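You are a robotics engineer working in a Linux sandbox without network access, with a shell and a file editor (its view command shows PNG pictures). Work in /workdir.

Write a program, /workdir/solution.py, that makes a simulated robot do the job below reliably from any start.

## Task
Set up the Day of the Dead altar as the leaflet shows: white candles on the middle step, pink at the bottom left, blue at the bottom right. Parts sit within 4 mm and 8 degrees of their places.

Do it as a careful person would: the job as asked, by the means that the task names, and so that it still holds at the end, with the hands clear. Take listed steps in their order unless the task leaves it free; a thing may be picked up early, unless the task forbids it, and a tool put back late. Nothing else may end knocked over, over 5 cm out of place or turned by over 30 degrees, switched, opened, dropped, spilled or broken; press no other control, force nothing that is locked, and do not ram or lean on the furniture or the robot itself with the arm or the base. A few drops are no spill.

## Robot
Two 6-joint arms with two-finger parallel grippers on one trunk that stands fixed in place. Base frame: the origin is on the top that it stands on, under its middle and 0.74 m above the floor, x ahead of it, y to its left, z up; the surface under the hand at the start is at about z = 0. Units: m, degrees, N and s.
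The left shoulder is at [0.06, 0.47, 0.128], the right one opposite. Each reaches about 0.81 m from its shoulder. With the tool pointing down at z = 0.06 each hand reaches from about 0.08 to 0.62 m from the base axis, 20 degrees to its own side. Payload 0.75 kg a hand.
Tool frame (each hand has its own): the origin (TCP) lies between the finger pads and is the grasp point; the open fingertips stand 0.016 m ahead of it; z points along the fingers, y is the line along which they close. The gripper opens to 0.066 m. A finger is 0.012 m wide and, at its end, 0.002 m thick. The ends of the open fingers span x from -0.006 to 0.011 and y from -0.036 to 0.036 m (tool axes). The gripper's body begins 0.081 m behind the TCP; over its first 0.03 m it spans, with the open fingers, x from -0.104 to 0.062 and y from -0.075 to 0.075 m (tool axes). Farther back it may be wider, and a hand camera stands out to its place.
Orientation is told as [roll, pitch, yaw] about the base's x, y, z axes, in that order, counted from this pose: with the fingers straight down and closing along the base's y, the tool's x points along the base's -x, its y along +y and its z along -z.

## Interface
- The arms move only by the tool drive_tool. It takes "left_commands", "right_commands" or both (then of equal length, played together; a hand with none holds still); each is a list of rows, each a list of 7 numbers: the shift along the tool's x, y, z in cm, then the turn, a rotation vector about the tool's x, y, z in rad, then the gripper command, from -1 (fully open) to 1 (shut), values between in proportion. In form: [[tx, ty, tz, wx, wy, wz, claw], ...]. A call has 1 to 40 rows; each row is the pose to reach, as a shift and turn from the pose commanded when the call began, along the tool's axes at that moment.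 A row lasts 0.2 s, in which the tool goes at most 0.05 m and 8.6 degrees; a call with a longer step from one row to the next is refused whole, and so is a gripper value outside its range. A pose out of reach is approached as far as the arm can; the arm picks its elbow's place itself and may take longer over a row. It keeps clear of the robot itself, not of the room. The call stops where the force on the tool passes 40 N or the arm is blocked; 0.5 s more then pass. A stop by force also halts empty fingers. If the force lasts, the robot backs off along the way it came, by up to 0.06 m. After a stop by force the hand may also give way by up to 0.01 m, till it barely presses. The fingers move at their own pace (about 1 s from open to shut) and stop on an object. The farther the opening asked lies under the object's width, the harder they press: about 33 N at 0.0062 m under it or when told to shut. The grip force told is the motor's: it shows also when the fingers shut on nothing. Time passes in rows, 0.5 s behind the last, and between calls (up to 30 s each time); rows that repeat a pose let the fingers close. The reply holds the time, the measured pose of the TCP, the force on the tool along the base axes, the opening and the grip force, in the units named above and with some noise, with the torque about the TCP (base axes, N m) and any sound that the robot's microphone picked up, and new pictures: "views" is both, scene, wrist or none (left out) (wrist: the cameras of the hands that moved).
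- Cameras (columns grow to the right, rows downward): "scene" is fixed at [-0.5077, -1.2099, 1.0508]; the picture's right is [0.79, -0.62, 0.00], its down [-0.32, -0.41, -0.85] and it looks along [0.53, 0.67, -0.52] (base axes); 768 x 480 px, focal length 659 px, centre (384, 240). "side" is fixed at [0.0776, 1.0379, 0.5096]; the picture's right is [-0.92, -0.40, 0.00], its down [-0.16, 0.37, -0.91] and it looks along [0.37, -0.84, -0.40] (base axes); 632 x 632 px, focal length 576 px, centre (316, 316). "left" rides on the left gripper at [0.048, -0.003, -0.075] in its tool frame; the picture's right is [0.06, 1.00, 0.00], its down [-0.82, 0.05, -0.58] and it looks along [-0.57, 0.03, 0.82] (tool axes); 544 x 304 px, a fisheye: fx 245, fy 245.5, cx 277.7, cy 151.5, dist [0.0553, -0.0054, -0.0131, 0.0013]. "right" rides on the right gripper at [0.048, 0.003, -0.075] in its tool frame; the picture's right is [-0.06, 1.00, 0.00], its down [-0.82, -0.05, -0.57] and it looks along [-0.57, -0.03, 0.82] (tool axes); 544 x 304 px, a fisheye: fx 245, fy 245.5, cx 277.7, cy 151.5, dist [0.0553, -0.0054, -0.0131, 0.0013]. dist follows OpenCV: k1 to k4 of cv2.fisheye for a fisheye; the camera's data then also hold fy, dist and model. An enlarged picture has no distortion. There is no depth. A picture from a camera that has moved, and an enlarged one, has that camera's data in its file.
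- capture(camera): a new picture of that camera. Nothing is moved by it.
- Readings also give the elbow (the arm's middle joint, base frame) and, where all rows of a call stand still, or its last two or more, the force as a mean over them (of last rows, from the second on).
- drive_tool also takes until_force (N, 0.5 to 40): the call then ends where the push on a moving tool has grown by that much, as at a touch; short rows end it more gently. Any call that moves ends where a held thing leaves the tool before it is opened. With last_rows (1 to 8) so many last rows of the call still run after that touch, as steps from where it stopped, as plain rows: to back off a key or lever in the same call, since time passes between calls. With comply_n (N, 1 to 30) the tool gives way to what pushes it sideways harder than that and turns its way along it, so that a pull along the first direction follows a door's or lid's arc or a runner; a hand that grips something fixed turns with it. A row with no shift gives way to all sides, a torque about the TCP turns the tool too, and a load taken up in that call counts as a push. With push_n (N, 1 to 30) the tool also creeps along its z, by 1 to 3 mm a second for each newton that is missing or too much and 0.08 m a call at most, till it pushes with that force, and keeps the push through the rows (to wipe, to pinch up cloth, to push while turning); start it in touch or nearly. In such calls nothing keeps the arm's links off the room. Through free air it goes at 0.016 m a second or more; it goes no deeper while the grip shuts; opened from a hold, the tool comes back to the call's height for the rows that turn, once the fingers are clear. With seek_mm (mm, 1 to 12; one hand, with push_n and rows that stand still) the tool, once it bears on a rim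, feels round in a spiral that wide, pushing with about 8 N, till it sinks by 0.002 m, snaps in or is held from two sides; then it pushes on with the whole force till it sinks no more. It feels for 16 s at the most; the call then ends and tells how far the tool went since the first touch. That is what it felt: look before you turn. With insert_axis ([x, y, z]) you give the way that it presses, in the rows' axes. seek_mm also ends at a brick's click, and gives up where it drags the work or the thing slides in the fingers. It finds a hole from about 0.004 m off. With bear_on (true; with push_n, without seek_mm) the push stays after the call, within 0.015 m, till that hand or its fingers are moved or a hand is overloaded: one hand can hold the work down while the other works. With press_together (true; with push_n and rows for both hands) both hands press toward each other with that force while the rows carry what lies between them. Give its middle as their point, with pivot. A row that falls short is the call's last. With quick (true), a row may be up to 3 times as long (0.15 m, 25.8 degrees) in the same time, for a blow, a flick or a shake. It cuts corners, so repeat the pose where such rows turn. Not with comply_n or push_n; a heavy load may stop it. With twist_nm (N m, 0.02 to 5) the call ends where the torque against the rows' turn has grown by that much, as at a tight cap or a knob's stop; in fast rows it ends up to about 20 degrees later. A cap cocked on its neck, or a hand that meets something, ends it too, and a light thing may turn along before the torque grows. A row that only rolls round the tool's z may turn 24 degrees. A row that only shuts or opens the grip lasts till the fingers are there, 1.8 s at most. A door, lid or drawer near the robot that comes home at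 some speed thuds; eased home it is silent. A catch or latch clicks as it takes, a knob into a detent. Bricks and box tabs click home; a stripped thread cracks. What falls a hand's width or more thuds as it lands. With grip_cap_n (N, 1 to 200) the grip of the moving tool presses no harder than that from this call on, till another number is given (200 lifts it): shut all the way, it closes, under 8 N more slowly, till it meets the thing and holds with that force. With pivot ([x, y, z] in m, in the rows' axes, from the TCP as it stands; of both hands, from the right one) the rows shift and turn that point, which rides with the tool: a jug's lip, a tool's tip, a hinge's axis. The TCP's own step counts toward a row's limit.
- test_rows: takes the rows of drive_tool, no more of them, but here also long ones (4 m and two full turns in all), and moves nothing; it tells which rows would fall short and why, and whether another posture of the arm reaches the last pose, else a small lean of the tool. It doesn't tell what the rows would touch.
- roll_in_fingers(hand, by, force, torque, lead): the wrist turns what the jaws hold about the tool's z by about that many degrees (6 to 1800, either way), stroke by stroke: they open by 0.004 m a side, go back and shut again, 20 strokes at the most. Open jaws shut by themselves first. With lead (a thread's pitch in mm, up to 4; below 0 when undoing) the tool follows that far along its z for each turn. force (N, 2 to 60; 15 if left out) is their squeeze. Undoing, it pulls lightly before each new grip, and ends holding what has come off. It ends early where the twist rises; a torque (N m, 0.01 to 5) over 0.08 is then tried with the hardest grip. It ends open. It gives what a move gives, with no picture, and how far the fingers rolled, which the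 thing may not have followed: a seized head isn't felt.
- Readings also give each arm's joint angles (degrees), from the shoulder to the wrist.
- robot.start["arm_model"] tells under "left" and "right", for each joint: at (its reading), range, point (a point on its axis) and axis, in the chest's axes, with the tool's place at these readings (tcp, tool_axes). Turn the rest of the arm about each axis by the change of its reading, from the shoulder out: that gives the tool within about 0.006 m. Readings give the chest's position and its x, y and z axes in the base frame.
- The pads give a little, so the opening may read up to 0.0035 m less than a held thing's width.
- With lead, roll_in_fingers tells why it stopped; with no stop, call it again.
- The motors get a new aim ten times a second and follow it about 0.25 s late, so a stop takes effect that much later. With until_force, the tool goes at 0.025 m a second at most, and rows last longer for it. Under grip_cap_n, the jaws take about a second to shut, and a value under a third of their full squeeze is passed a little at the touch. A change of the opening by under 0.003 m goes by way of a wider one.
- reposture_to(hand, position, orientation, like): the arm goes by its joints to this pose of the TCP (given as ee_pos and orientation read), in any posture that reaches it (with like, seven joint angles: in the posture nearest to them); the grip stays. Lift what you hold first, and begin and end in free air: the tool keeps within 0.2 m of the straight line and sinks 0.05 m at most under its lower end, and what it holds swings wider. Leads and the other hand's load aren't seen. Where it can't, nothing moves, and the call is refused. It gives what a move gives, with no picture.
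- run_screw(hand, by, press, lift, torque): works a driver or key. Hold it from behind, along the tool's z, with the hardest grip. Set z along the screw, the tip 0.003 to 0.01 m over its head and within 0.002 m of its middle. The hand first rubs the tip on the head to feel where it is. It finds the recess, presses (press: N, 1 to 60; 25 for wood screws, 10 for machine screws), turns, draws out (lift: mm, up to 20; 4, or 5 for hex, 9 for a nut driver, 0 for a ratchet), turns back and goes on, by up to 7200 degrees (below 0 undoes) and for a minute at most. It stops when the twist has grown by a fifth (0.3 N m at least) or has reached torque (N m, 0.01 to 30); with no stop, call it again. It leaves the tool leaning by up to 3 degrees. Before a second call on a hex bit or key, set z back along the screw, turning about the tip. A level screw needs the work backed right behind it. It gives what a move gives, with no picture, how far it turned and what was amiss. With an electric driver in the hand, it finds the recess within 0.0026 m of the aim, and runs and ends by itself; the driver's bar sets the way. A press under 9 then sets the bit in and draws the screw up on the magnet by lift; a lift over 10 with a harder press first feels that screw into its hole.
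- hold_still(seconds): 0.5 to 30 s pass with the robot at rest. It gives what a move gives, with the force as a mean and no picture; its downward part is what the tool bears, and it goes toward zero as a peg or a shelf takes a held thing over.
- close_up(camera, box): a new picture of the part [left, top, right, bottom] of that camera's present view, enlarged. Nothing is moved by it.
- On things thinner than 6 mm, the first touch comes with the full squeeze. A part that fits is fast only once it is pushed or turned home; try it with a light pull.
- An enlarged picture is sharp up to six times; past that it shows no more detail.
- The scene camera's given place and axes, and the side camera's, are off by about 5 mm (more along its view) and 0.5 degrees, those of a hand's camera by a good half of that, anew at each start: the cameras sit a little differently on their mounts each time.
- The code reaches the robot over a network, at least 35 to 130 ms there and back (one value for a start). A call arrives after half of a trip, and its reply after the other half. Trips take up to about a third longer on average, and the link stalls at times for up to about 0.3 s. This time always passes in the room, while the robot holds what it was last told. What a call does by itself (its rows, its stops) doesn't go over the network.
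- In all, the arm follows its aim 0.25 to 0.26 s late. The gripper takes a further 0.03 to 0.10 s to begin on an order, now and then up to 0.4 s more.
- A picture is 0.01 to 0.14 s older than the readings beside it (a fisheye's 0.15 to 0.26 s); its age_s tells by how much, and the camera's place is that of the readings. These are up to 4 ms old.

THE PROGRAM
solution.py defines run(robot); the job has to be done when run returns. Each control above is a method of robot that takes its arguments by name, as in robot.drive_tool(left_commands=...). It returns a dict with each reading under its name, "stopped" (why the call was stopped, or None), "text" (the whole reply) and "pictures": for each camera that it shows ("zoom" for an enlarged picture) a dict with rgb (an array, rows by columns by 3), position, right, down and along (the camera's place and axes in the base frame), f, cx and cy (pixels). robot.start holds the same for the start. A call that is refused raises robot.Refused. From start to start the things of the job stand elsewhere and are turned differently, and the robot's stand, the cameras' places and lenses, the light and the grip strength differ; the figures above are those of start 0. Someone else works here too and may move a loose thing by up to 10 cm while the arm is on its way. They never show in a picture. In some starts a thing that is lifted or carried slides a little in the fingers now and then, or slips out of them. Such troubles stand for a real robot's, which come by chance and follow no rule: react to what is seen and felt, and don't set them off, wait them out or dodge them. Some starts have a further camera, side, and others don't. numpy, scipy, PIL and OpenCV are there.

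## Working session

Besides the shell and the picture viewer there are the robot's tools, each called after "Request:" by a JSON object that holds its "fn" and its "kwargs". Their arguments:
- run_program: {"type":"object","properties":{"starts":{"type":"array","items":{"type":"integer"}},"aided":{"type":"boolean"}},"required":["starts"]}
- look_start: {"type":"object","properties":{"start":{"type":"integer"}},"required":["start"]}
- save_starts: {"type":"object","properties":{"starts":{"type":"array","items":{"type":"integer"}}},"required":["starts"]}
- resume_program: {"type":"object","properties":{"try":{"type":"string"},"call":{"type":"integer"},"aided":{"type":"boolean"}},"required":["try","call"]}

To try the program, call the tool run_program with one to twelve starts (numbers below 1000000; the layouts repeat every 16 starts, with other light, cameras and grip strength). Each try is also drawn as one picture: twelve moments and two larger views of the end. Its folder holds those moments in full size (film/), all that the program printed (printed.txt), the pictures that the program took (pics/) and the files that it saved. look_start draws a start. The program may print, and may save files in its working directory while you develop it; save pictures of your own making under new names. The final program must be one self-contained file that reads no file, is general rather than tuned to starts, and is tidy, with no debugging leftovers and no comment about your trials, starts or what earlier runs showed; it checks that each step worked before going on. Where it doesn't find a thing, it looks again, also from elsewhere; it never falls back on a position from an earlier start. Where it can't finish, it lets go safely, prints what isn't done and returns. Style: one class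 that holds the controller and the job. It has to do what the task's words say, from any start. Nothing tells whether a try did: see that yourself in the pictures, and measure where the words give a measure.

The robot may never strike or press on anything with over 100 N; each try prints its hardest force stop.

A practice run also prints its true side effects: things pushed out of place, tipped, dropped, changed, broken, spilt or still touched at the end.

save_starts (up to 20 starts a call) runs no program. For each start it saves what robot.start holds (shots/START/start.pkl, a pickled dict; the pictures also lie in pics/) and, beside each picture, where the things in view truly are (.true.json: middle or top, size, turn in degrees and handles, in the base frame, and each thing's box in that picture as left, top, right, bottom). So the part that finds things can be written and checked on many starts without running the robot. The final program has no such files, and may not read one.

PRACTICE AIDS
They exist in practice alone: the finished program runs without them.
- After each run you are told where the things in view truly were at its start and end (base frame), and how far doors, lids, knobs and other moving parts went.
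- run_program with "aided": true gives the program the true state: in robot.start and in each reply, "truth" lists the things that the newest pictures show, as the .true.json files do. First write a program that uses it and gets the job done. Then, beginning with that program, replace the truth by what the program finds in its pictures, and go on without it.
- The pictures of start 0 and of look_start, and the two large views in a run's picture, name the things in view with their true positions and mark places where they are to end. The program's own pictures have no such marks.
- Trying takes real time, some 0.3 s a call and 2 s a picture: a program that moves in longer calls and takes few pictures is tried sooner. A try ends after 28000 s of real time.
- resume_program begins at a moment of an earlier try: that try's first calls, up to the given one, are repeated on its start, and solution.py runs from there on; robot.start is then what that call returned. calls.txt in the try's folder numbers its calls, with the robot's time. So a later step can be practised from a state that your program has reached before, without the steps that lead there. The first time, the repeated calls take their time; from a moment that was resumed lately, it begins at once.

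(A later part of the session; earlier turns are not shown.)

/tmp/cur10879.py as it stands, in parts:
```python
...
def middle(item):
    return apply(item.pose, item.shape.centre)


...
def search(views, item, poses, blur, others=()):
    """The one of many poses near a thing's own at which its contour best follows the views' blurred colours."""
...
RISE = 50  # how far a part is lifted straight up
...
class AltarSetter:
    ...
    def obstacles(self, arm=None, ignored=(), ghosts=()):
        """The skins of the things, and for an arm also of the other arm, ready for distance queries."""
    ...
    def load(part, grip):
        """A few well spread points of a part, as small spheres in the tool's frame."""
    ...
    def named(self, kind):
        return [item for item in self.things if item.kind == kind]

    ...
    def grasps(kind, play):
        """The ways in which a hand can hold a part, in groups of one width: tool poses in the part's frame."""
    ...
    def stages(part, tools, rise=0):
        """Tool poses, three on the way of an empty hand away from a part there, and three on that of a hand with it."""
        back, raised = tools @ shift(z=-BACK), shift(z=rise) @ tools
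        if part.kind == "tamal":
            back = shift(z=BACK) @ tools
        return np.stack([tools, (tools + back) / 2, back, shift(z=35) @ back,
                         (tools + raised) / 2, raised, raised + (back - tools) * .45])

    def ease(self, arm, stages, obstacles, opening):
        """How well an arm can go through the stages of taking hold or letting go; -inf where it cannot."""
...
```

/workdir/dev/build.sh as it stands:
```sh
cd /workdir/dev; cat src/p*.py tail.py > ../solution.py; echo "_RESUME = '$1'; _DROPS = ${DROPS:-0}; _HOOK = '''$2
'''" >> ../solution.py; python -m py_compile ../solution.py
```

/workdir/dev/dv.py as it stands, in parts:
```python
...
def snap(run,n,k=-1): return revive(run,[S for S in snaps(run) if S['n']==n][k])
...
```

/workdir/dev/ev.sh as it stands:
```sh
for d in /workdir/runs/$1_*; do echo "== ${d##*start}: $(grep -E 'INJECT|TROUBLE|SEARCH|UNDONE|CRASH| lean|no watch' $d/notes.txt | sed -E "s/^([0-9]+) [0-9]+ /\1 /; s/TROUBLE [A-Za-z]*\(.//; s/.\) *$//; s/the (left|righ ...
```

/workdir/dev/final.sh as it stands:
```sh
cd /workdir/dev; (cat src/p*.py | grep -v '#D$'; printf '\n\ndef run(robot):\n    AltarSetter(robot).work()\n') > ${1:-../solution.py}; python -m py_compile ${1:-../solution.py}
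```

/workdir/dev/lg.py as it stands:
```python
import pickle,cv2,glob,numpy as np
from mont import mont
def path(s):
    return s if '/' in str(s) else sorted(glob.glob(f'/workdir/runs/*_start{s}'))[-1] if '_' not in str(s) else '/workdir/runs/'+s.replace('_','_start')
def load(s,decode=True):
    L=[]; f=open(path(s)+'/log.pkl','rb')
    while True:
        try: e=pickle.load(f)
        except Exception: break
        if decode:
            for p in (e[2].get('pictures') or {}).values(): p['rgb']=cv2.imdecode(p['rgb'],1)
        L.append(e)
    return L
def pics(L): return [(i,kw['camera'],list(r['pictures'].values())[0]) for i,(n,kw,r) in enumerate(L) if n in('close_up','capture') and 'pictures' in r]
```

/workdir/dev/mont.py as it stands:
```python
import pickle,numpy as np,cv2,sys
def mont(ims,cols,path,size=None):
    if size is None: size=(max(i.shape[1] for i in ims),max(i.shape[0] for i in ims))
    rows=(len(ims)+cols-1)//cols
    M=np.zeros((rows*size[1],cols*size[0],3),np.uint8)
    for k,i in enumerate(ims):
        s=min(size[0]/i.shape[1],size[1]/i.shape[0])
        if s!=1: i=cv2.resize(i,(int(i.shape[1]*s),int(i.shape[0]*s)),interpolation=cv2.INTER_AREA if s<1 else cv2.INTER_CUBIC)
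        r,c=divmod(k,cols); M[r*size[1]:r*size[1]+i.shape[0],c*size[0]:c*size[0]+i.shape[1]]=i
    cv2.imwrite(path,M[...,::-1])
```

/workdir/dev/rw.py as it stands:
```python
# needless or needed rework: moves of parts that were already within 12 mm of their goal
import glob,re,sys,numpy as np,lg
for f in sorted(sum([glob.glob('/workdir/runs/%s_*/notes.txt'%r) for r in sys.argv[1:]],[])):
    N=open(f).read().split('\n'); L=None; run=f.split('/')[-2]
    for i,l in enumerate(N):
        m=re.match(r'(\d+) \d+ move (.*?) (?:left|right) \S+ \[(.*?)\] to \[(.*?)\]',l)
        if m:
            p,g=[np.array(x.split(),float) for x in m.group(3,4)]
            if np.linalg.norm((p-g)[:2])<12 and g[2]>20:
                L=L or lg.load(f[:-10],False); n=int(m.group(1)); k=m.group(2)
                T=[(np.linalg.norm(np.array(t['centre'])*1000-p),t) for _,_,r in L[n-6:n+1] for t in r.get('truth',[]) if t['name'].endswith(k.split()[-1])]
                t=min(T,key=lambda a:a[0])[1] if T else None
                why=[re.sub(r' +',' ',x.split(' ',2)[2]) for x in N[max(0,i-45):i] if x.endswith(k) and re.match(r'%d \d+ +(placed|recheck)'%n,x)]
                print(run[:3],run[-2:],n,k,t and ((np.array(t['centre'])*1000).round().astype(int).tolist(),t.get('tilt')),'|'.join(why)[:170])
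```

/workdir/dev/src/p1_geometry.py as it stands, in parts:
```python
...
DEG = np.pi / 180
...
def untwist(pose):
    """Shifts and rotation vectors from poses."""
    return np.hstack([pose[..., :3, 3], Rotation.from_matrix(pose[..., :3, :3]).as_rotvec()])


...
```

```bash
cd /workdir/dev; cat > /tmp/s.py <<'EOF'
from dv import *
for run in ('026_84','023_68'):
    A,V,_=snap(run,78); p=A.named('tamal')[0]; print(middle(p),untwist(p.pose)[3:]/DEG)
    O=A.obstacles(ignored=[p]); arm=A.arms[0]
    for play in (16,8):
        print(arm.name,play,[round(float(A.ease(arm,A.stages(p,p.pose@g.tools,RISE),O,g.opening).max()-g.cost),0) for g in A.grasps('tamal',play)])
# arch statistics
import re
for f in sorted(glob.glob('/workdir/runs/02[346]_*/notes.txt')):
    run=f.split('/')[-2].replace('start',''); L=lg.load(run,False)
    T=[(i,t) for i,(_,_,r) in enumerate(L) for t in r.get('truth',[]) if 'arch' in t['name']]
    x=T[-1][1]['centre'][0]*1000; d=x-round((x-40)/50)*50-40
    if abs(d)>1.2:
        print(run,round(d,1),T[-1][1].get('tilt'),[re.sub(' +',' ',l)[:70] for l in open(f) if re.search(r'placed.*arch',l)], [re.sub(' +',' ',l)[:70] for l in open(f) if re.search(r'recheck.*arch',l)][-1:])
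        last=None
        print('    ',[(i,round(t['centre'][0]*1000-x+d,1)) for k,(i,t) in enumerate(T) if k and t['centre'][2]<.171 and t['centre'][2]>.16 and t['centre']!=T[k-1][1]['centre']][:12])
EOF
python - < /tmp/s.py
```

```text
[560.96 134.31   9.74] [  2.64  -0.19 124.46]
left 16 [-inf, -35.0, -59.0, -inf, -inf, -inf, -inf, -69.0, -inf, -inf, -inf, -inf, -inf, -inf, -inf, -inf, -inf, -inf]
left 8 [-inf, -37.0, -35.0, -inf, -inf, -inf, -inf, -58.0, -76.0, -inf, -inf, -inf, -inf, -inf, -inf, -inf, -inf, -inf]
[562.24 135.19   9.64] [ -0.3    2.03 -53.82]
left 16 [-inf, -34.0, -inf, -inf, -inf, -inf, -inf, -inf, -inf, -inf, -inf, -inf, -inf, -inf, -inf, -inf, -inf, -inf]
left 8 [-inf, -36.0, -37.0, -inf, -inf, -inf, -inf, -60.0, -inf, -inf, -inf, -inf, -inf, -inf, -inf, -inf, -inf, -inf]
023_70 2.0 1 ['152 446 placed 0.83 [ 2.19 0.47 -1.32] [-0.06 1.45 0.03] [0.83] arch\n'] ['508 1424 recheck 0.67 [ 0.24 -0.26 0.38] [ 0.02 -0.06 -0.07] [0.67 0.6']
     [(146, 0.0), (149, 2.0)]
024_73 2.0 1 ['121 256 placed 0.76 [ 2.09 0.08 -0.75] [ 0.07 1.28 -0.02] [0.64 0.76 0'] ['457 1099 recheck 0.66 [ 0. -0.18 -0.18] [-0.12 0.05 0.06] [0.66 0.66 0']
     [(115, 0.0), (118, 2.0)]
024_83 -3.0 2 ['109 294 placed 0.79 [-2.72 -0.07 -1.36] [-0.09 -1.64 -0.07] [0.4 0.79 '] ['499 1221 recheck 0.68 [0.43 0.14 0.26] [ 0.06 -0.06 -0.01] [0.68 0.68 ']
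     [(103, 0.0), (106, -3.0)]
026_85 3.0 2 ['82 223 placed 0.76 [ 2.59 0.34 -0.87] [ 0.18 1.63 -0.03] [0.38 0.76 0.'] ['428 1120 recheck 0.66 [ 0.07 -0.52 -0.16] [-0.2 0.14 0.06] [0.66 0.66 ']
     [(76, 0.0), (79, 3.0)]
026_88 3.0 2 ['94 224 placed 0.77 [-0.41 0.08 -0.44] [0.33 0.01 0.11] [0.77 0.76 0.76'] ['660 1619 recheck 0.64 [ 2.83 -0.24 -0.75] [-0.27 1.68 0.01] [0.64 0.65']
     [(88, 0.0), (190, 3.0)]
026_90 -2.0 1 ['133 356 placed 0.78 [-2.25 0.03 -1.34] [-0.12 -1.36 -0.09] [0.69 0.78 '] ['450 1123 recheck 0.72 [ 0.17 -0.5 0.25] [ 0.06 -0.18 0.04] [0.72 0.72 ']
     [(127, 0.0), (130, -2.0)]
```

```bash
cd /workdir/dev; sh build.sh
```

```text
(no output)
```

Request:
{"fn": "run_program", "kwargs": {"starts": [95,96,97,98,99,100,101,102,103,104,105,106], "aided": true}}

```text
start 95: the program ran to its end; ended at 1152 s after 474 calls; force stops 0; side effects: none; picture: runs/028_start95/film.png
truly, at the start (base frame, m): wooden cross middle [0.526, -0.232, 0.084], turned -87.0 degrees; clay candlestick middle [0.409, 0.416, 0.022], turned 25.0 degrees; altar candle middle [0.447, -0.161, 0.052], turned -87.0 degrees; clay candlestick middle [0.438, 0.569, 0.022], turned 87.0 degrees; altar candle middle [0.453, -0.261, 0.052], turned -87.0 degrees; clay candlestick middle [0.611, 0.077, 0.022], turned 91.0 degrees; altar candle middle [0.456, -0.311, 0.052], turned -87.0 degrees; clay candlestick middle [0.32, 0.337, 0.022], turned -67.0 degrees; altar candle middle [0.45, -0.211, 0.052], turned -87.0 degrees; bud vase middle [0.45, 0.497, 0.029], turned 16.0 degrees; paper marigold middle [0.314, -0.142, 0.013], turned 115.0 degrees; bud vase middle [0.175, 0.343, 0.029], turned -67.0 degrees; paper marigold middle [0.114,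 -0.091, 0.014], turned 70.0 degrees; cane arch middle [0.515, 0.405, 0.117], turned -90.0 degrees; vine ring middle [0.411, 0.302, 0.008], turned -69.0 degrees; gourd bowl middle [0.227, -0.357, 0.021], turned 9.0 degrees
truly, at the end (base frame, m): wooden cross middle [0.46, 0.07, 0.136], turned 90.0 degrees; clay candlestick middle [0.281, -0.065, 0.049], turned -24.0 degrees; altar candle middle [0.377, 0.166, 0.127], turned -14.0 degrees; clay candlestick middle [0.374, -0.024, 0.081], turned 80.0 degrees; altar candle middle [0.374, -0.025, 0.127], turned -104.0 degrees; clay candlestick middle [0.376, 0.165, 0.081], turned 1.0 degrees; altar candle middle [0.28, 0.205, 0.095], turned 27.0 degrees; clay candlestick middle [0.28, 0.205, 0.049], turned -86.0 degrees; altar candle middle [0.281, -0.065, 0.095], turned -63.0 degrees; bud vase middle [0.452, 0.0, 0.12], turned 58.0 degrees; paper marigold middle [0.452, 0.0, 0.157], turned 92.0 degrees; bud vase middle [0.453, 0.139, 0.12], turned -172.0 degrees; paper marigold middle [0.453, 0.14, 0.157], turned 102.0 degrees; cane arch middle [0.49, 0.07, 0.169], turned -90.0 degrees; vine ring middle [0.376, 0.07, 0.067], turned 98.0 degrees; gourd bowl middle [0.376, 0.07, 0.088], turned 145.0 degrees
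The altar is set up.
real 1493 cpu 142

start 96: the program ran to its end; ended at 1161 s after 463 calls; force stops 0; side effects: none; picture: runs/028_start96/film.png
truly, at the start (base frame, m): wooden cross middle [0.46, -0.274, 0.084], turned -62.0 degrees; clay candlestick middle [0.356, 0.316, 0.022], turned 100.0 degrees; altar candle middle [0.359, -0.242, 0.052], turned -62.0 degrees; clay candlestick middle [0.117, 0.228, 0.022], turned 128.0 degrees; altar candle middle [0.405, -0.331, 0.052], turned -62.0 degrees; clay candlestick middle [0.297, 0.457, 0.022], turned -173.0 degrees; altar candle middle [0.429, -0.375, 0.052], turned -62.0 degrees; clay candlestick middle [0.199, 0.293, 0.022], turned 178.0 degrees; altar candle middle [0.382, -0.287, 0.052], turned -62.0 degrees; bud vase middle [0.293, 0.538, 0.029], turned 17.0 degrees; paper marigold middle [0.536, -0.383, 0.013], turned 163.0 degrees; bud vase middle [0.407, 0.502, 0.029], turned -172.0 degrees; paper marigold middle [0.666, -0.046, 0.014], turned 90.0 degrees; cane arch middle [0.507, 0.428, 0.117], turned -91.0 degrees; vine ring middle [0.6, 0.125, 0.008], turned 144.0 degrees; gourd bowl middle [0.212, -0.315, 0.021], turned 22.0 degrees
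truly, at the end (base frame, m): wooden cross middle [0.46, 0.07, 0.136], turned 90.0 degrees; clay candlestick middle [0.377, 0.164, 0.081], turned 56.0 degrees; altar candle middle [0.377, 0.164, 0.127], turned 47.0 degrees; clay candlestick middle [0.28, 0.205, 0.049], turned 158.0 degrees; altar candle middle [0.376, -0.024, 0.127], turned 46.0 degrees; clay candlestick middle [0.375, -0.025, 0.081], turned -6.0 degrees; altar candle middle [0.28, 0.206, 0.095], turned -99.0 degrees; clay candlestick middle [0.28, -0.065, 0.049], turned 149.0 degrees; altar candle middle [0.28, -0.065, 0.095], turned -27.0 degrees; bud vase middle [0.453, 0.139, 0.12], turned 110.0 degrees; paper marigold middle [0.452, 0.14, 0.157], turned -174.0 degrees; bud vase middle [0.453, -0.001, 0.12], turned -97.0 degrees; paper marigold middle [0.452, 0.0, 0.157], turned 65.0 degrees; cane arch middle [0.49, 0.069, 0.169], turned -90.0 degrees; vine ring middle [0.376, 0.07, 0.067], turned -171.0 degrees; gourd bowl middle [0.376, 0.07, 0.088], turned 127.0 degrees
The altar is set up.
real 1482 cpu 134

start 97: the program ran to its end; ended at 1041 s after 413 calls; force stops 0; side effects: none; picture: runs/028_start97/film.png
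truly, at the start (base frame, m): wooden cross middle [0.377, -0.361, 0.084], turned -103.0 degrees; clay candlestick middle [0.108, 0.091, 0.022], turned 124.0 degrees; altar candle middle [0.32, -0.272, 0.052], turned -103.0 degrees; clay candlestick middle [0.22, 0.5, 0.022], turned -151.0 degrees; altar candle middle [0.298, -0.369, 0.052], turned -103.0 degrees; clay candlestick middle [0.193, 0.366, 0.022], turned 25.0 degrees; altar candle middle [0.287, -0.418, 0.052], turned -103.0 degrees; clay candlestick middle [0.131, 0.267, 0.022], turned -70.0 degrees; altar candle middle [0.309, -0.32, 0.052], turned -103.0 degrees; bud vase middle [0.041, 0.214, 0.029], turned -98.0 degrees; paper marigold middle [0.51, -0.081, 0.014], turned 84.0 degrees; bud vase middle [0.3, 0.456, 0.029], turned -33.0 degrees; paper marigold middle [0.197, -0.186, 0.027], turned 140.0 degrees; cane arch middle [0.412, 0.345, 0.117], turned -89.0 degrees; vine ring middle [0.309, 0.297, 0.008], turned 109.0 degrees; gourd bowl middle [0.179, -0.329, 0.021], turned 28.0 degrees
truly, at the end (base frame, m): wooden cross middle [0.36, 0.02, 0.136], turned -90.0 degrees; clay candlestick middle [0.276, -0.075, 0.081], turned -179.0 degrees; altar candle middle [0.274, 0.115, 0.127], turned -104.0 degrees; clay candlestick middle [0.181, -0.114, 0.049], turned -14.0 degrees; altar candle middle [0.276, -0.075, 0.127], turned -90.0 degrees; clay candlestick middle [0.179, 0.154, 0.049], turned -19.0 degrees; altar candle middle [0.179, 0.155, 0.095], turned -135.0 degrees; clay candlestick middle [0.274, 0.115, 0.081], turned -130.0 degrees; altar candle middle [0.181, -0.113, 0.095], turned -57.0 degrees; bud vase middle [0.353, -0.05, 0.12], turned 172.0 degrees; paper marigold middle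 [0.353, -0.05, 0.157], turned 80.0 degrees; bud vase middle [0.353, 0.09, 0.12], turned 74.0 degrees; paper marigold middle [0.354, 0.092, 0.157], turned -63.0 degrees; cane arch middle [0.39, 0.02, 0.169], turned -90.0 degrees; vine ring middle [0.276, 0.021, 0.067], turned 5.0 degrees; gourd bowl middle [0.276, 0.021, 0.088], turned 136.0 degrees
The altar is set up.
real 1415 cpu 148

start 98: the program ran to its end; ended at 1198 s after 491 calls; force stops 0; side effects: none; picture: runs/028_start98/film.png
truly, at the start (base frame, m): wooden cross middle [0.436, -0.225, 0.084], turned -96.0 degrees; clay candlestick middle [0.214, 0.283, 0.022], turned 3.0 degrees; altar candle middle [0.369, -0.142, 0.052], turned -96.0 degrees; clay candlestick middle [0.238, 0.353, 0.022], turned -23.0 degrees; altar candle middle [0.359, -0.242, 0.052], turned -96.0 degrees; clay candlestick middle [0.313, 0.321, 0.022], turned 145.0 degrees; altar candle middle [0.353, -0.292, 0.052], turned -96.0 degrees; clay candlestick middle [0.354, 0.577, 0.022], turned -152.0 degrees; altar candle middle [0.364, -0.192, 0.052], turned -96.0 degrees; bud vase middle [0.218, 0.536, 0.029], turned -39.0 degrees; paper marigold middle [0.681, -0.277, 0.014], turned 29.0 degrees; bud vase middle [0.349, 0.447, 0.029], turned -23.0 degrees; paper marigold middle [0.604, -0.12, 0.013], turned -16.0 degrees; cane arch middle [0.517, 0.442, 0.117], turned -92.0 degrees; vine ring middle [0.603, -0.001, 0.008], turned 13.0 degrees; gourd bowl middle [0.402, -0.479, 0.021], turned -24.0 degrees
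truly, at the end (base frame, m): wooden cross middle [0.46, 0.07, 0.136], turned 90.0 degrees; clay candlestick middle [0.279, 0.206, 0.049], turned 1.0 degrees; altar candle middle [0.375, 0.166, 0.127], turned -107.0 degrees; clay candlestick middle [0.281, -0.064, 0.049], turned 160.0 degrees; altar candle middle [0.376, -0.025, 0.127], turned -101.0 degrees; clay candlestick middle [0.376, -0.025, 0.081], turned -145.0 degrees; altar candle middle [0.28, 0.207, 0.095], turned 10.0 degrees; clay candlestick middle [0.375, 0.166, 0.081], turned 118.0 degrees; altar candle middle [0.281, -0.063, 0.095], turned -76.0 degrees; bud vase middle [0.453, 0.14, 0.12], turned 50.0 degrees; paper marigold middle [0.453, 0.14, 0.157], turned 75.0 degrees; bud vase middle [0.452, 0.0, 0.12], turned 62.0 degrees; paper marigold middle [0.452, 0.0, 0.157], turned 86.0 degrees; cane arch middle [0.49, 0.07, 0.169], turned -90.0 degrees; vine ring middle [0.374, 0.07, 0.067], turned 133.0 degrees; gourd bowl middle [0.374, 0.07, 0.088], turned 98.0 degrees
The altar is set up.
real 1579 cpu 149

start 99: the program ran to its end; ended at 1356 s after 525 calls; force stops 0; side effects: none; picture: runs/028_start99/film.png
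truly, at the start (base frame, m): wooden cross middle [0.449, -0.184, 0.084], turned -87.0 degrees; clay candlestick middle [0.112, 0.04, 0.022], turned -152.0 degrees; altar candle middle [0.371, -0.112, 0.052], turned -87.0 degrees; clay candlestick middle [0.311, 0.436, 0.022], turned 54.0 degrees; altar candle middle [0.376, -0.212, 0.052], turned -87.0 degrees; clay candlestick middle [0.049, 0.172, 0.022], turned 107.0 degrees; altar candle middle [0.378, -0.262, 0.052], turned -87.0 degrees; clay candlestick middle [0.139, 0.58, 0.022], turned -44.0 degrees; altar candle middle [0.373, -0.162, 0.052], turned -87.0 degrees; bud vase middle [0.275, 0.33, 0.029], turned 118.0 degrees; paper marigold middle [0.177, -0.279, 0.014], turned -135.0 degrees; bud vase middle [0.489, 0.268, 0.029], turned 168.0 degrees; paper marigold middle [0.303, -0.351, 0.013], turned -115.0 degrees; cane arch middle [0.483, 0.45, 0.117], turned -94.0 degrees; vine ring middle [0.502, 0.17, 0.008], turned 165.0 degrees; gourd bowl middle [0.199, -0.133, 0.021], turned -88.0 degrees
truly, at the end (base frame, m): wooden cross middle [0.41, 0.12, 0.136], turned 90.0 degrees; clay candlestick middle [0.326, 0.216, 0.081], turned -144.0 degrees; altar candle middle [0.325, 0.216, 0.127], turned -91.0 degrees; clay candlestick middle [0.229, 0.255, 0.049], turned -95.0 degrees; altar candle middle [0.324, 0.026, 0.127], turned -104.0 degrees; clay candlestick middle [0.324, 0.025, 0.081], turned -174.0 degrees; altar candle middle [0.229, 0.256, 0.095], turned -150.0 degrees; clay candlestick middle [0.229, -0.015, 0.049], turned 91.0 degrees; altar candle middle [0.229, -0.015, 0.095], turned -60.0 degrees; bud vase middle [0.403, 0.189, 0.12], turned -133.0 degrees; paper marigold middle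 [0.402, 0.049, 0.157], turned 89.0 degrees; bud vase middle [0.401, 0.05, 0.12], turned -42.0 degrees; paper marigold middle [0.402, 0.189, 0.157], turned 92.0 degrees; cane arch middle [0.442, 0.12, 0.169], turned -90.0 degrees; vine ring middle [0.324, 0.121, 0.067], turned -179.0 degrees; gourd bowl middle [0.324, 0.121, 0.088], turned -56.0 degrees
The altar is set up.
real 1692 cpu 176

start 100: the program ran to its end; ended at 1332 s after 520 calls; force stops 0; side effects: none; picture: runs/028_start100/film.png
truly, at the start (base frame, m): wooden cross middle [0.495, -0.205, 0.084], turned -90.0 degrees; clay candlestick middle [0.205, 0.113, 0.022], turned 23.0 degrees; altar candle middle [0.42, -0.129, 0.052], turned -90.0 degrees; clay candlestick middle [0.323, 0.311, 0.022], turned 143.0 degrees; altar candle middle [0.42, -0.23, 0.052], turned -90.0 degrees; clay candlestick middle [0.401, 0.477, 0.022], turned -180.0 degrees; altar candle middle [0.42, -0.28, 0.052], turned -90.0 degrees; clay candlestick middle [0.423, 0.613, 0.022], turned -80.0 degrees; altar candle middle [0.42, -0.18, 0.052], turned -90.0 degrees; bud vase middle [0.292, 0.506, 0.029], turned 89.0 degrees; paper marigold middle [0.446, -0.094, 0.032], turned -150.0 degrees; bud vase middle [0.189, 0.266, 0.029], turned -115.0 degrees; paper marigold middle [0.489, -0.397, 0.014], turned 54.0 degrees; cane arch middle [0.516, 0.443, 0.117], turned -94.0 degrees; vine ring middle [0.326, 0.605, 0.008], turned -36.0 degrees; gourd bowl middle [0.311, -0.339, 0.021], turned -114.0 degrees
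truly, at the end (base frame, m): wooden cross middle [0.46, 0.12, 0.136], turned 90.0 degrees; clay candlestick middle [0.376, 0.216, 0.081], turned -82.0 degrees; altar candle middle [0.376, 0.215, 0.127], turned -106.0 degrees; clay candlestick middle [0.28, -0.014, 0.049], turned 157.0 degrees; altar candle middle [0.375, 0.025, 0.127], turned -91.0 degrees; clay candlestick middle [0.375, 0.025, 0.081], turned 150.0 degrees; altar candle middle [0.28, 0.255, 0.095], turned -140.0 degrees; clay candlestick middle [0.281, 0.255, 0.049], turned 170.0 degrees; altar candle middle [0.281, -0.014, 0.095], turned -68.0 degrees; bud vase middle [0.453, 0.19, 0.12], turned -170.0 degrees; paper marigold middle [0.454, 0.049, 0.157], turned -39.0 degrees; bud vase middle [0.452, 0.049, 0.12], turned -146.0 degrees; paper marigold middle [0.453, 0.189, 0.157], turned 164.0 degrees; cane arch middle [0.49, 0.12, 0.169], turned -90.0 degrees; vine ring middle [0.374, 0.122, 0.067], turned -122.0 degrees; gourd bowl middle [0.374, 0.122, 0.088], turned -7.0 degrees
The altar is set up.
real 1596 cpu 147

start 101: the program ran to its end; ended at 1041 s after 420 calls; force stops 0; side effects: none; picture: runs/028_start101/film.png
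truly, at the start (base frame, m): wooden cross middle [0.575, -0.126, 0.084], turned -96.0 degrees; clay candlestick middle [0.385, 0.576, 0.022], turned 71.0 degrees; altar candle middle [0.507, -0.044, 0.052], turned -96.0 degrees; clay candlestick middle [0.384, 0.43, 0.022], turned 96.0 degrees; altar candle middle [0.497, -0.144, 0.052], turned -96.0 degrees; clay candlestick middle [0.5, 0.275, 0.022], turned 90.0 degrees; altar candle middle [0.492, -0.193, 0.052], turned -96.0 degrees; clay candlestick middle [0.165, 0.363, 0.022], turned -25.0 degrees; altar candle middle [0.502, -0.094, 0.052], turned -96.0 degrees; bud vase middle [0.399, 0.339, 0.029], turned -29.0 degrees; paper marigold middle [0.189, -0.248, 0.014], turned 142.0 degrees; bud vase middle [0.21, 0.524, 0.029], turned 176.0 degrees; paper marigold middle [0.203, -0.127, 0.014], turned 88.0 degrees; cane arch middle [0.482, 0.473, 0.117], turned -87.0 degrees; vine ring middle [0.134, 0.26, 0.008], turned 178.0 degrees; gourd bowl middle [0.31, -0.367, 0.021], turned 169.0 degrees
truly, at the end (base frame, m): wooden cross middle [0.41, 0.12, 0.136], turned -90.0 degrees; clay candlestick middle [0.326, 0.215, 0.081], turned -21.0 degrees; altar candle middle [0.325, 0.027, 0.127], turned -124.0 degrees; clay candlestick middle [0.325, 0.026, 0.081], turned 81.0 degrees; altar candle middle [0.327, 0.215, 0.127], turned -30.0 degrees; clay candlestick middle [0.229, -0.015, 0.049], turned -28.0 degrees; altar candle middle [0.231, 0.256, 0.095], turned 2.0 degrees; clay candlestick middle [0.231, 0.255, 0.049], turned -65.0 degrees; altar candle middle [0.229, -0.014, 0.095], turned -58.0 degrees; bud vase middle [0.402, 0.05, 0.12], turned 79.0 degrees; paper marigold middle [0.402, 0.051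, 0.157], turned 102.0 degrees; bud vase middle [0.403, 0.19, 0.12], turned -78.0 degrees; paper marigold middle [0.402, 0.19, 0.157], turned 107.0 degrees; cane arch middle [0.44, 0.12, 0.169], turned -90.0 degrees; vine ring middle [0.324, 0.121, 0.067], turned 164.0 degrees; gourd bowl middle [0.324, 0.121, 0.088], turned -70.0 degrees
The altar is set up.
real 1426 cpu 139

start 102: the program ran to its end; ended at 1282 s after 491 calls; force stops 0; side effects: none; picture: runs/028_start102/film.png
truly, at the start (base frame, m): wooden cross middle [0.445, -0.205, 0.084], turned -90.0 degrees; clay candlestick middle [0.272, 0.311, 0.022], turned -108.0 degrees; altar candle middle [0.37, -0.13, 0.052], turned -90.0 degrees; clay candlestick middle [0.061, 0.229, 0.022], turned 111.0 degrees; altar candle middle [0.37, -0.23, 0.052], turned -90.0 degrees; clay candlestick middle [0.493, 0.129, 0.022], turned -88.0 degrees; altar candle middle [0.37, -0.28, 0.052], turned -90.0 degrees; clay candlestick middle [0.268, 0.415, 0.022], turned -34.0 degrees; altar candle middle [0.37, -0.18, 0.052], turned -90.0 degrees; bud vase middle [0.276, 0.489, 0.029], turned -106.0 degrees; paper marigold middle [0.577, 0.039, 0.013], turned 144.0 degrees; bud vase middle [0.349, 0.352, 0.029], turned -18.0 degrees; paper marigold middle [0.632, -0.229, 0.014], turned 61.0 degrees; cane arch middle [0.45, 0.466, 0.117], turned -91.0 degrees; vine ring middle [0.511, 0.206, 0.008], turned -88.0 degrees; gourd bowl middle [0.197, -0.238, 0.021], turned 176.0 degrees
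truly, at the end (base frame, m): wooden cross middle [0.41, 0.12, 0.136], turned 90.0 degrees; clay candlestick middle [0.326, 0.215, 0.081], turned -106.0 degrees; altar candle middle [0.326, 0.215, 0.127], turned -105.0 degrees; clay candlestick middle [0.231, 0.255, 0.049], turned 154.0 degrees; altar candle middle [0.326, 0.025, 0.127], turned -105.0 degrees; clay candlestick middle [0.326, 0.024, 0.081], turned -131.0 degrees; altar candle middle [0.231, 0.256, 0.095], turned -150.0 degrees; clay candlestick middle [0.229, -0.014, 0.049], turned -96.0 degrees; altar candle middle [0.23, -0.014, 0.095], turned -59.0 degrees; bud vase middle [0.403, 0.189, 0.12], turned -2.0 degrees; paper marigold middle [0.404, 0.189, 0.157], turned 120.0 degrees; bud vase middle [0.403, 0.049, 0.12], turned 88.0 degrees; paper marigold middle [0.403, 0.049, 0.157], turned 31.0 degrees; cane arch middle [0.44, 0.12, 0.169], turned -90.0 degrees; vine ring middle [0.326, 0.122, 0.067], turned 77.0 degrees; gourd bowl middle [0.326, 0.122, 0.088], turned -93.0 degrees
The altar is set up.
real 1475 cpu 142

start 103: the program ran to its end; ended at 1051 s after 437 calls; force stops 0; side effects: none; picture: runs/028_start103/film.png
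truly, at the start (base frame, m): wooden cross middle [0.552, -0.365, 0.084], turned -86.0 degrees; clay candlestick middle [0.146, 0.252, 0.022], turned 54.0 degrees; altar candle middle [0.472, -0.295, 0.052], turned -86.0 degrees; clay candlestick middle [0.148, 0.35, 0.022], turned -149.0 degrees; altar candle middle [0.479, -0.395, 0.052], turned -86.0 degrees; clay candlestick middle [0.276, 0.181, 0.022], turned 69.0 degrees; altar candle middle [0.482, -0.445, 0.052], turned -86.0 degrees; clay candlestick middle [0.406, 0.473, 0.022], turned -127.0 degrees; altar candle middle [0.476, -0.345, 0.052], turned -86.0 degrees; bud vase middle [0.062, 0.244, 0.029], turned 23.0 degrees; paper marigold middle [0.562, -0.196, 0.014], turned 176.0 degrees; bud vase middle [0.389, 0.191, 0.029], turned 52.0 degrees; paper marigold middle [0.364, -0.379, 0.014], turned 149.0 degrees; cane arch middle [0.523, 0.322, 0.117], turned -97.0 degrees; vine ring middle [0.641, -0.077, 0.008], turned 155.0 degrees; gourd bowl middle [0.251, -0.347, 0.021], turned -50.0 degrees
truly, at the end (base frame, m): wooden cross middle [0.46, -0.03, 0.136], turned -90.0 degrees; clay candlestick middle [0.279, 0.104, 0.049], turned 22.0 degrees; altar candle middle [0.376, 0.064, 0.127], turned -13.0 degrees; clay candlestick middle [0.28, -0.165, 0.049], turned 5.0 degrees; altar candle middle [0.374, -0.125, 0.127], turned -103.0 degrees; clay candlestick middle [0.376, 0.063, 0.081], turned 55.0 degrees; altar candle middle [0.28, 0.104, 0.095], turned -55.0 degrees; clay candlestick middle [0.374, -0.125, 0.081], turned -145.0 degrees; altar candle middle [0.28, -0.165, 0.095], turned -43.0 degrees; bud vase middle [0.452, 0.041, 0.12], turned -97.0 degrees; paper marigold middle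 [0.452, -0.101, 0.157], turned 133.0 degrees; bud vase middle [0.453, -0.101, 0.12], turned 155.0 degrees; paper marigold middle [0.452, 0.04, 0.157], turned 102.0 degrees; cane arch middle [0.49, -0.031, 0.169], turned -90.0 degrees; vine ring middle [0.375, -0.029, 0.067], turned 58.0 degrees; gourd bowl middle [0.375, -0.03, 0.088], turned 42.0 degrees
The altar is set up.
real 1347 cpu 127

start 104: the program ran to its end; ended at 1241 s after 470 calls; force stops 0; side effects: none; picture: runs/028_start104/film.png
truly, at the start (base frame, m): wooden cross middle [0.325, -0.227, 0.084], turned -91.0 degrees; clay candlestick middle [0.206, 0.492, 0.022], turned -169.0 degrees; altar candle middle [0.251, -0.151, 0.052], turned -91.0 degrees; clay candlestick middle [-0.052, 0.313, 0.022], turned 155.0 degrees; altar candle middle [0.249, -0.251, 0.052], turned -91.0 degrees; clay candlestick middle [0.408, 0.177, 0.022], turned 48.0 degrees; altar candle middle [0.248, -0.301, 0.052], turned -91.0 degrees; clay candlestick middle [0.268, 0.62, 0.022], turned -179.0 degrees; altar candle middle [0.25, -0.201, 0.052], turned -91.0 degrees; bud vase middle [0.186, 0.6, 0.029], turned 141.0 degrees; paper marigold middle [0.448, -0.203, 0.014], turned -3.0 degrees; bud vase middle [0.134, 0.347, 0.029], turned 178.0 degrees; paper marigold middle [0.488, 0.037, 0.014], turned 86.0 degrees; cane arch middle [0.367, 0.498, 0.117], turned -90.0 degrees; vine ring middle [0.256, 0.411, 0.008], turned -107.0 degrees; gourd bowl middle [0.106, -0.259, 0.021], turned 68.0 degrees
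truly, at the end (base frame, m): wooden cross middle [0.31, 0.12, 0.136], turned 90.0 degrees; clay candlestick middle [0.13, 0.255, 0.049], turned 86.0 degrees; altar candle middle [0.225, 0.214, 0.127], turned -73.0 degrees; clay candlestick middle [0.129, -0.015, 0.049], turned -163.0 degrees; altar candle middle [0.225, 0.025, 0.127], turned -89.0 degrees; clay candlestick middle [0.225, 0.025, 0.081], turned -135.0 degrees; altar candle middle [0.13, 0.256, 0.095], turned -111.0 degrees; clay candlestick middle [0.224, 0.215, 0.081], turned 16.0 degrees; altar candle middle [0.129, -0.014, 0.095], turned -72.0 degrees; bud vase middle [0.303, 0.19, 0.12], turned -145.0 degrees; paper marigold middle [0.302, 0.19, 0.157], turned 65.0 degrees; bud vase middle [0.302, 0.051, 0.12], turned 78.0 degrees; paper marigold middle [0.302, 0.051, 0.157], turned 64.0 degrees; cane arch middle [0.34, 0.12, 0.169], turned -90.0 degrees; vine ring middle [0.227, 0.12, 0.067], turned 117.0 degrees; gourd bowl middle [0.227, 0.12, 0.088], turned -174.0 degrees
The altar is set up.
real 1568 cpu 149

start 105: the program ran to its end; ended at 1196 s after 492 calls; force stops 0; side effects: none; picture: runs/028_start105/film.png
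truly, at the start (base frame, m): wooden cross middle [0.487, -0.299, 0.084], turned -92.0 degrees; clay candlestick middle [0.286, 0.525, 0.022], turned 34.0 degrees; altar candle middle [0.415, -0.222, 0.052], turned -92.0 degrees; clay candlestick middle [0.292, 0.303, 0.022], turned 14.0 degrees; altar candle middle [0.411, -0.321, 0.052], turned -92.0 degrees; clay candlestick middle [0.249, 0.443, 0.022], turned -162.0 degrees; altar candle middle [0.409, -0.371, 0.052], turned -92.0 degrees; clay candlestick middle [0.115, 0.223, 0.022], turned 26.0 degrees; altar candle middle [0.413, -0.271, 0.052], turned -92.0 degrees; bud vase middle [0.426, 0.422, 0.029], turned 85.0 degrees; paper marigold middle [0.529, -0.112, 0.013], turned -179.0 degrees; bud vase middle [0.381, 0.539, 0.029], turned -93.0 degrees; paper marigold middle [0.577, -0.174, 0.013], turned 160.0 degrees; cane arch middle [0.528, 0.454, 0.117], turned -90.0 degrees; vine ring middle [0.428, 0.319, 0.008], turned -98.0 degrees; gourd bowl middle [0.217, -0.34, 0.021], turned 87.0 degrees
truly, at the end (base frame, m): wooden cross middle [0.46, 0.07, 0.136], turned 90.0 degrees; clay candlestick middle [0.375, -0.025, 0.081], turned -176.0 degrees; altar candle middle [0.377, 0.165, 0.127], turned 20.0 degrees; clay candlestick middle [0.377, 0.165, 0.081], turned -13.0 degrees; altar candle middle [0.375, -0.025, 0.127], turned -109.0 degrees; clay candlestick middle [0.279, -0.065, 0.049], turned 75.0 degrees; altar candle middle [0.281, 0.207, 0.095], turned -132.0 degrees; clay candlestick middle [0.28, 0.206, 0.049], turned 58.0 degrees; altar candle middle [0.279, -0.064, 0.095], turned -59.0 degrees; bud vase middle [0.452, 0.0, 0.12], turned -175.0 degrees; paper marigold middle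 [0.454, -0.001, 0.157], turned 98.0 degrees; bud vase middle [0.453, 0.139, 0.12], turned -14.0 degrees; paper marigold middle [0.454, 0.14, 0.157], turned 130.0 degrees; cane arch middle [0.49, 0.07, 0.169], turned -90.0 degrees; vine ring middle [0.376, 0.071, 0.067], turned 98.0 degrees; gourd bowl middle [0.376, 0.071, 0.088], turned -149.0 degrees
The altar is set up.
real 1511 cpu 144

start 106: the program ran to its end; ended at 1129 s after 460 calls; force stops 0; side effects: none; picture: runs/028_start106/film.png
truly, at the start (base frame, m): wooden cross middle [0.454, -0.372, 0.084], turned -91.0 degrees; clay candlestick middle [0.381, 0.253, 0.022], turned 94.0 degrees; altar candle middle [0.38, -0.295, 0.052], turned -91.0 degrees; clay candlestick middle [0.276, 0.228, 0.022], turned 68.0 degrees; altar candle middle [0.379, -0.395, 0.052], turned -91.0 degrees; clay candlestick middle [0.146, 0.203, 0.022], turned 118.0 degrees; altar candle middle [0.378, -0.445, 0.052], turned -91.0 degrees; clay candlestick middle [0.358, 0.432, 0.022], turned -59.0 degrees; altar candle middle [0.38, -0.345, 0.052], turned -91.0 degrees; bud vase middle [0.147, 0.339, 0.029], turned -162.0 degrees; paper marigold middle [0.656, -0.486, 0.013], turned -61.0 degrees; bud vase middle [0.208, 0.095, 0.029], turned -168.0 degrees; paper marigold middle [0.431, -0.262, 0.032], turned 146.0 degrees; cane arch middle [0.531, 0.338, 0.117], turned -92.0 degrees; vine ring middle [0.591, -0.053, 0.008], turned 90.0 degrees; gourd bowl middle [0.241, -0.462, 0.021], turned -68.0 degrees
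truly, at the end (base frame, m): wooden cross middle [0.46, -0.03, 0.136], turned -90.0 degrees; clay candlestick middle [0.377, 0.065, 0.081], turned 49.0 degrees; altar candle middle [0.377, 0.065, 0.127], turned -13.0 degrees; clay candlestick middle [0.281, -0.165, 0.049], turned -11.0 degrees; altar candle middle [0.377, -0.125, 0.127], turned -112.0 degrees; clay candlestick middle [0.377, -0.125, 0.081], turned 56.0 degrees; altar candle middle [0.281, 0.105, 0.095], turned -62.0 degrees; clay candlestick middle [0.281, 0.105, 0.049], turned -104.0 degrees; altar candle middle [0.281, -0.165, 0.095], turned -58.0 degrees; bud vase middle [0.452, 0.039, 0.12], turned 18.0 degrees; paper marigold middle [0.453, -0.1, 0.157], turned 77.0 degrees; bud vase middle [0.453, -0.099, 0.12], turned -155.0 degrees; paper marigold middle [0.453, 0.039, 0.157], turned -106.0 degrees; cane arch middle [0.49, -0.03, 0.169], turned -90.0 degrees; vine ring middle [0.376, -0.03, 0.067], turned -112.0 degrees; gourd bowl middle [0.376, -0.03, 0.088], turned 79.0 degrees
The altar is set up.
real 1410 cpu 137
```

```bash
cd /workdir/dev; sh ev.sh 028 2>&1 | tail -70; python - 028 < rw.py | tail -30
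```

```text
== 100: ; 66 fingers missed tamal; 86 tamal slipped out; 303 fingers missed candlestick; 520 UNDONE []
== 101: ; 420 UNDONE []
== 102: ; 82 things have been movedx2; 472 lean 5.00; 491 UNDONE []
== 103: ; 175 things have been moved; 437 UNDONE []
== 104: ; 146 things have been moved; 204 fingers missed ring; 287 no watch; 470 UNDONE []
== 105: ; 317 fingers missed candlestick; 492 UNDONE []
== 106: ; 69 lean 3.00; 460 UNDONE []
== 95: ; 159 things have been moved; 298 lean 0.75; 474 UNDONE []
== 96: ; 188 it did not followx2; 338 lean 2.00; 463 UNDONE []
== 97: ; 390 lean 2.00; 413 UNDONE []
== 98: ; 491 UNDONE []
== 99: ; 184 lean 0.60; 283 it did not follow; 295 SEARCH marigold: 1; 484 fingers missed tamal; 525 UNDONE []
028 05 349 candlestick ([281, -66, 49], 0)  placed 0.88 [ 0.11 -0.04 -0.76] [ 5.03 2.3 -0.29] [0.7 0.88] candlestick
028 98 386 white candle ([374, -23, 128], 5)  placed 0.64 [-1.05 2.6 2.53] [-4.88 -1.43 -0.86] [0.57 0.64] white candle
028 99 325 marigold ([404, 49, 157], 3) 
```

```bash
cd /workdir/dev; cp -r src src_028; sh final.sh; wc /workdir/solution.py; awk 'length>120' /workdir/solution.py | wc -l; grep -n '#D\|self\.log\|\.info\|open(\|pickle\|truth\|print(' /workdir/solution.py; grep -n '^class \|^def ' /workdir/solution.py; grep -n '#' /workdir/solution.py | head -80
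```

```text
 1784 12124 98944 /workdir/solution.py
1
1760:            print("Stopped:", trouble)
1766:        print("Not done: " + ", ".join(undone) if undone else "The altar is set up.")
28:def shift(x=0., y=0., z=0.):
36:def turn(axis, angle):
46:def twist(step):
53:def untwist(pose):
58:def apply(pose, points):
64:def unit(vectors):
68:def dot(a, b):
72:def combos(*axes):
77:def around(count):
82:def eased(count):
90:def solid(points, colour, hollow=False):
113:def shape(*pieces, marks=(), rough=.25):
126:def mark(corners, colour):
134:def box(xs, ys, zs):
139:def lathe(*profile, sides=36):
145:def ball(centre, radius):
150:def hoop(radius, half_width, half_height, angles):
157:def beads(start, end, count):
243:def family(kind):
248:def symmetries(kind):
254:def rests(kind):
299:def hand_beads(opening):
305:def frames(joints):
313:def forward(joints):
317:def inverse(tool):
329:def sag(joints):
356:def colour_table():
373:def thing(kind, pose, form=None):
377:def middle(item):
381:def project(view, points):
387:def rays(view, pixels):
392:def floor_spots(view, directions):
397:def framed(view, pixels, border=0):
402:def sample(image, pixels):
407:def lattice(view, step):
413:def log_colour(rgb):
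417:def share(view, rgb, colour):
423:def lighted(colour, pose):
428:def cast(things, eye, directions):
445:def ground(things, places):
452:def depth_map(view, things):
464:def contour(view, item, others, limit):
481:def outline(view, item, others):
491:def search(views, item, poses, blur, others=()):
505:def scatter(item, reach, step, yaws):
512:def jiggle(item, spread, pivot):
518:def match(view, item, others, reach):
545:def fit(views, item, others, spread, reaches=(6, 3, 1.5), pivot=None):
571:def locate(views, item, others, spread, pivot, far=True):
587:def presence(views, item, others):
599:def credit(views, item, others, quality):
604:def votes(views, things, points, colour, doubt=.1):
619:def sweep(views, form, rest, things, places, heights, yaws):
645:def area(low, high, step):
668:def effort(change):
673:class AltarSetter:
1783:def run(robot):
21:# ------------------------------------------------------------------ poses
88:# ------------------------------------------------------------------ shapes
164:STEPS = ((0, 100, 30), (100, 190, 62), (190, 275, 94))  # front, back and height of each step
165:SEATS = {  # the hollows in the altar: x, y and z of the one on the left or in the middle, and its radius
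203:SLENDER = ("arch", "cross", "marigold")  # these do not stand on the table by themselves
204:HOLES = {  # the holder in which a kind of part is laid out, and its holes there
208:LEAFLET = (  # each step's part, the earlier step that it rests on, its place there, and how deep it goes in
218:STOCK = {  # what lies on the table, in the order in which it is sought
221:GRASPS = {  # the point between the pads, the jaws' yaw and slants there, the width, the depth of the bite, a handicap
264:# ------------------------------------------------------------------ the arms
270:RESERVE = 2 * DEG  # how far a joint may go past these limits, which hold for planning
271:FRICTION = np.array([.12, .75, .38, .14, .17, .14]) * DEG  # by how much each joint trails its command
273:PADS = np.array([2.7, 0, 8])  # where the fingers hold a thing, in the tool's frame
278:LINK_BEADS = (  # spheres that fill the upper arm, the forearm and the hand
292:KEEP_OUT = (0, 0, -75, 119)  # a sphere under the shoulder that the robot does not let its hand enter
293:HUB = 40  # how near the wrist may come to the waist's axis, where the tool's pose no longer decides the posture
337:# ------------------------------------------------------------------ pictures
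339:GAZE = 13 * DEG  # angle between the fingers and the middle of a hand camera's free view
340:WIDE, NEAR = (.18, 0, .84, .5), (.28, 0, .74, .5)  # parts of a hand camera's picture
341:TONES = np.array([[1 / 3, 1, 0], [1 / 3, -1, 1], [1 / 3, 0, -1]])  # log colour to lightness, redness and yellowness
342:PALETTE = (  # colour, its mean tones beside the altar's white, and their spreads
364:    white, grey = table[WHITE].copy(), table[WAX] + table[BLACK]  # shaded white, wax and a shine on black all look grey
650:# ------------------------------------------------------------------ the job
652:SAFE = 25  # clearance kept on the way from one place to another
653:ROOMY = 16  # clearance that is ample while taking hold or letting go
654:BACK = 45  # how far the hand backs off along its fingers
655:RISE = 50  # how far a part is lifted straight up
656:HOVER = 15  # how far over the rim of its seat a part is brought in
657:POOR = -60  # the worth of a way to take or leave a part that is just good enough
658:DETOUR = {"cross": -15, "candle": -25, "arch": -40}  # the worth of passing a part to the other hand
659:PATIENCE = 21  # how many tries a step gets
661:TRAVEL = np.array([450, 450, 350, 130, 180, 90])  # roughly how far the hand goes for a radian of each joint
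662:MIDDLE = np.array([330, 40])  # the middle of the working area
663:ARM_DOUBT = np.r_[np.array([4, 1.5, 1.5, 3.5, 2, 2]) * DEG,  # how far joint readings, base and camera mount may be off
690:        self.floor = 230  # the arms keep above this height till the things on the table are known
691:        self.whim = 0  # how much chance goes into choices, so that a second try differs from the first
692:        self.spot = None  # where to look if the present action goes wrong
698:                      sightings=[], errors=np.zeros(18), base=shoulder, offsets=np.zeros(6),  # its calibration
699:                      opening=OPEN, play=16,  # the opening asked for, and by how much it exceeds a part's width
700:                      held=None, grip=None,  # the part in the fingers, and its pose in the tool's frame
701:                      shunned=[])  # tool poses at which something went wrong
703:    # -------------------------------------------------------------- the robot's state
747:    # -------------------------------------------------------------- moving
940:    # -------------------------------------------------------------- seeing
1220:    # -------------------------------------------------------------- planning
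1328:    # -------------------------------------------------------------- handling
1531:    # -------------------------------------------------------------- the job
1639:                continue  # the part on top of it sits well and hides it
```

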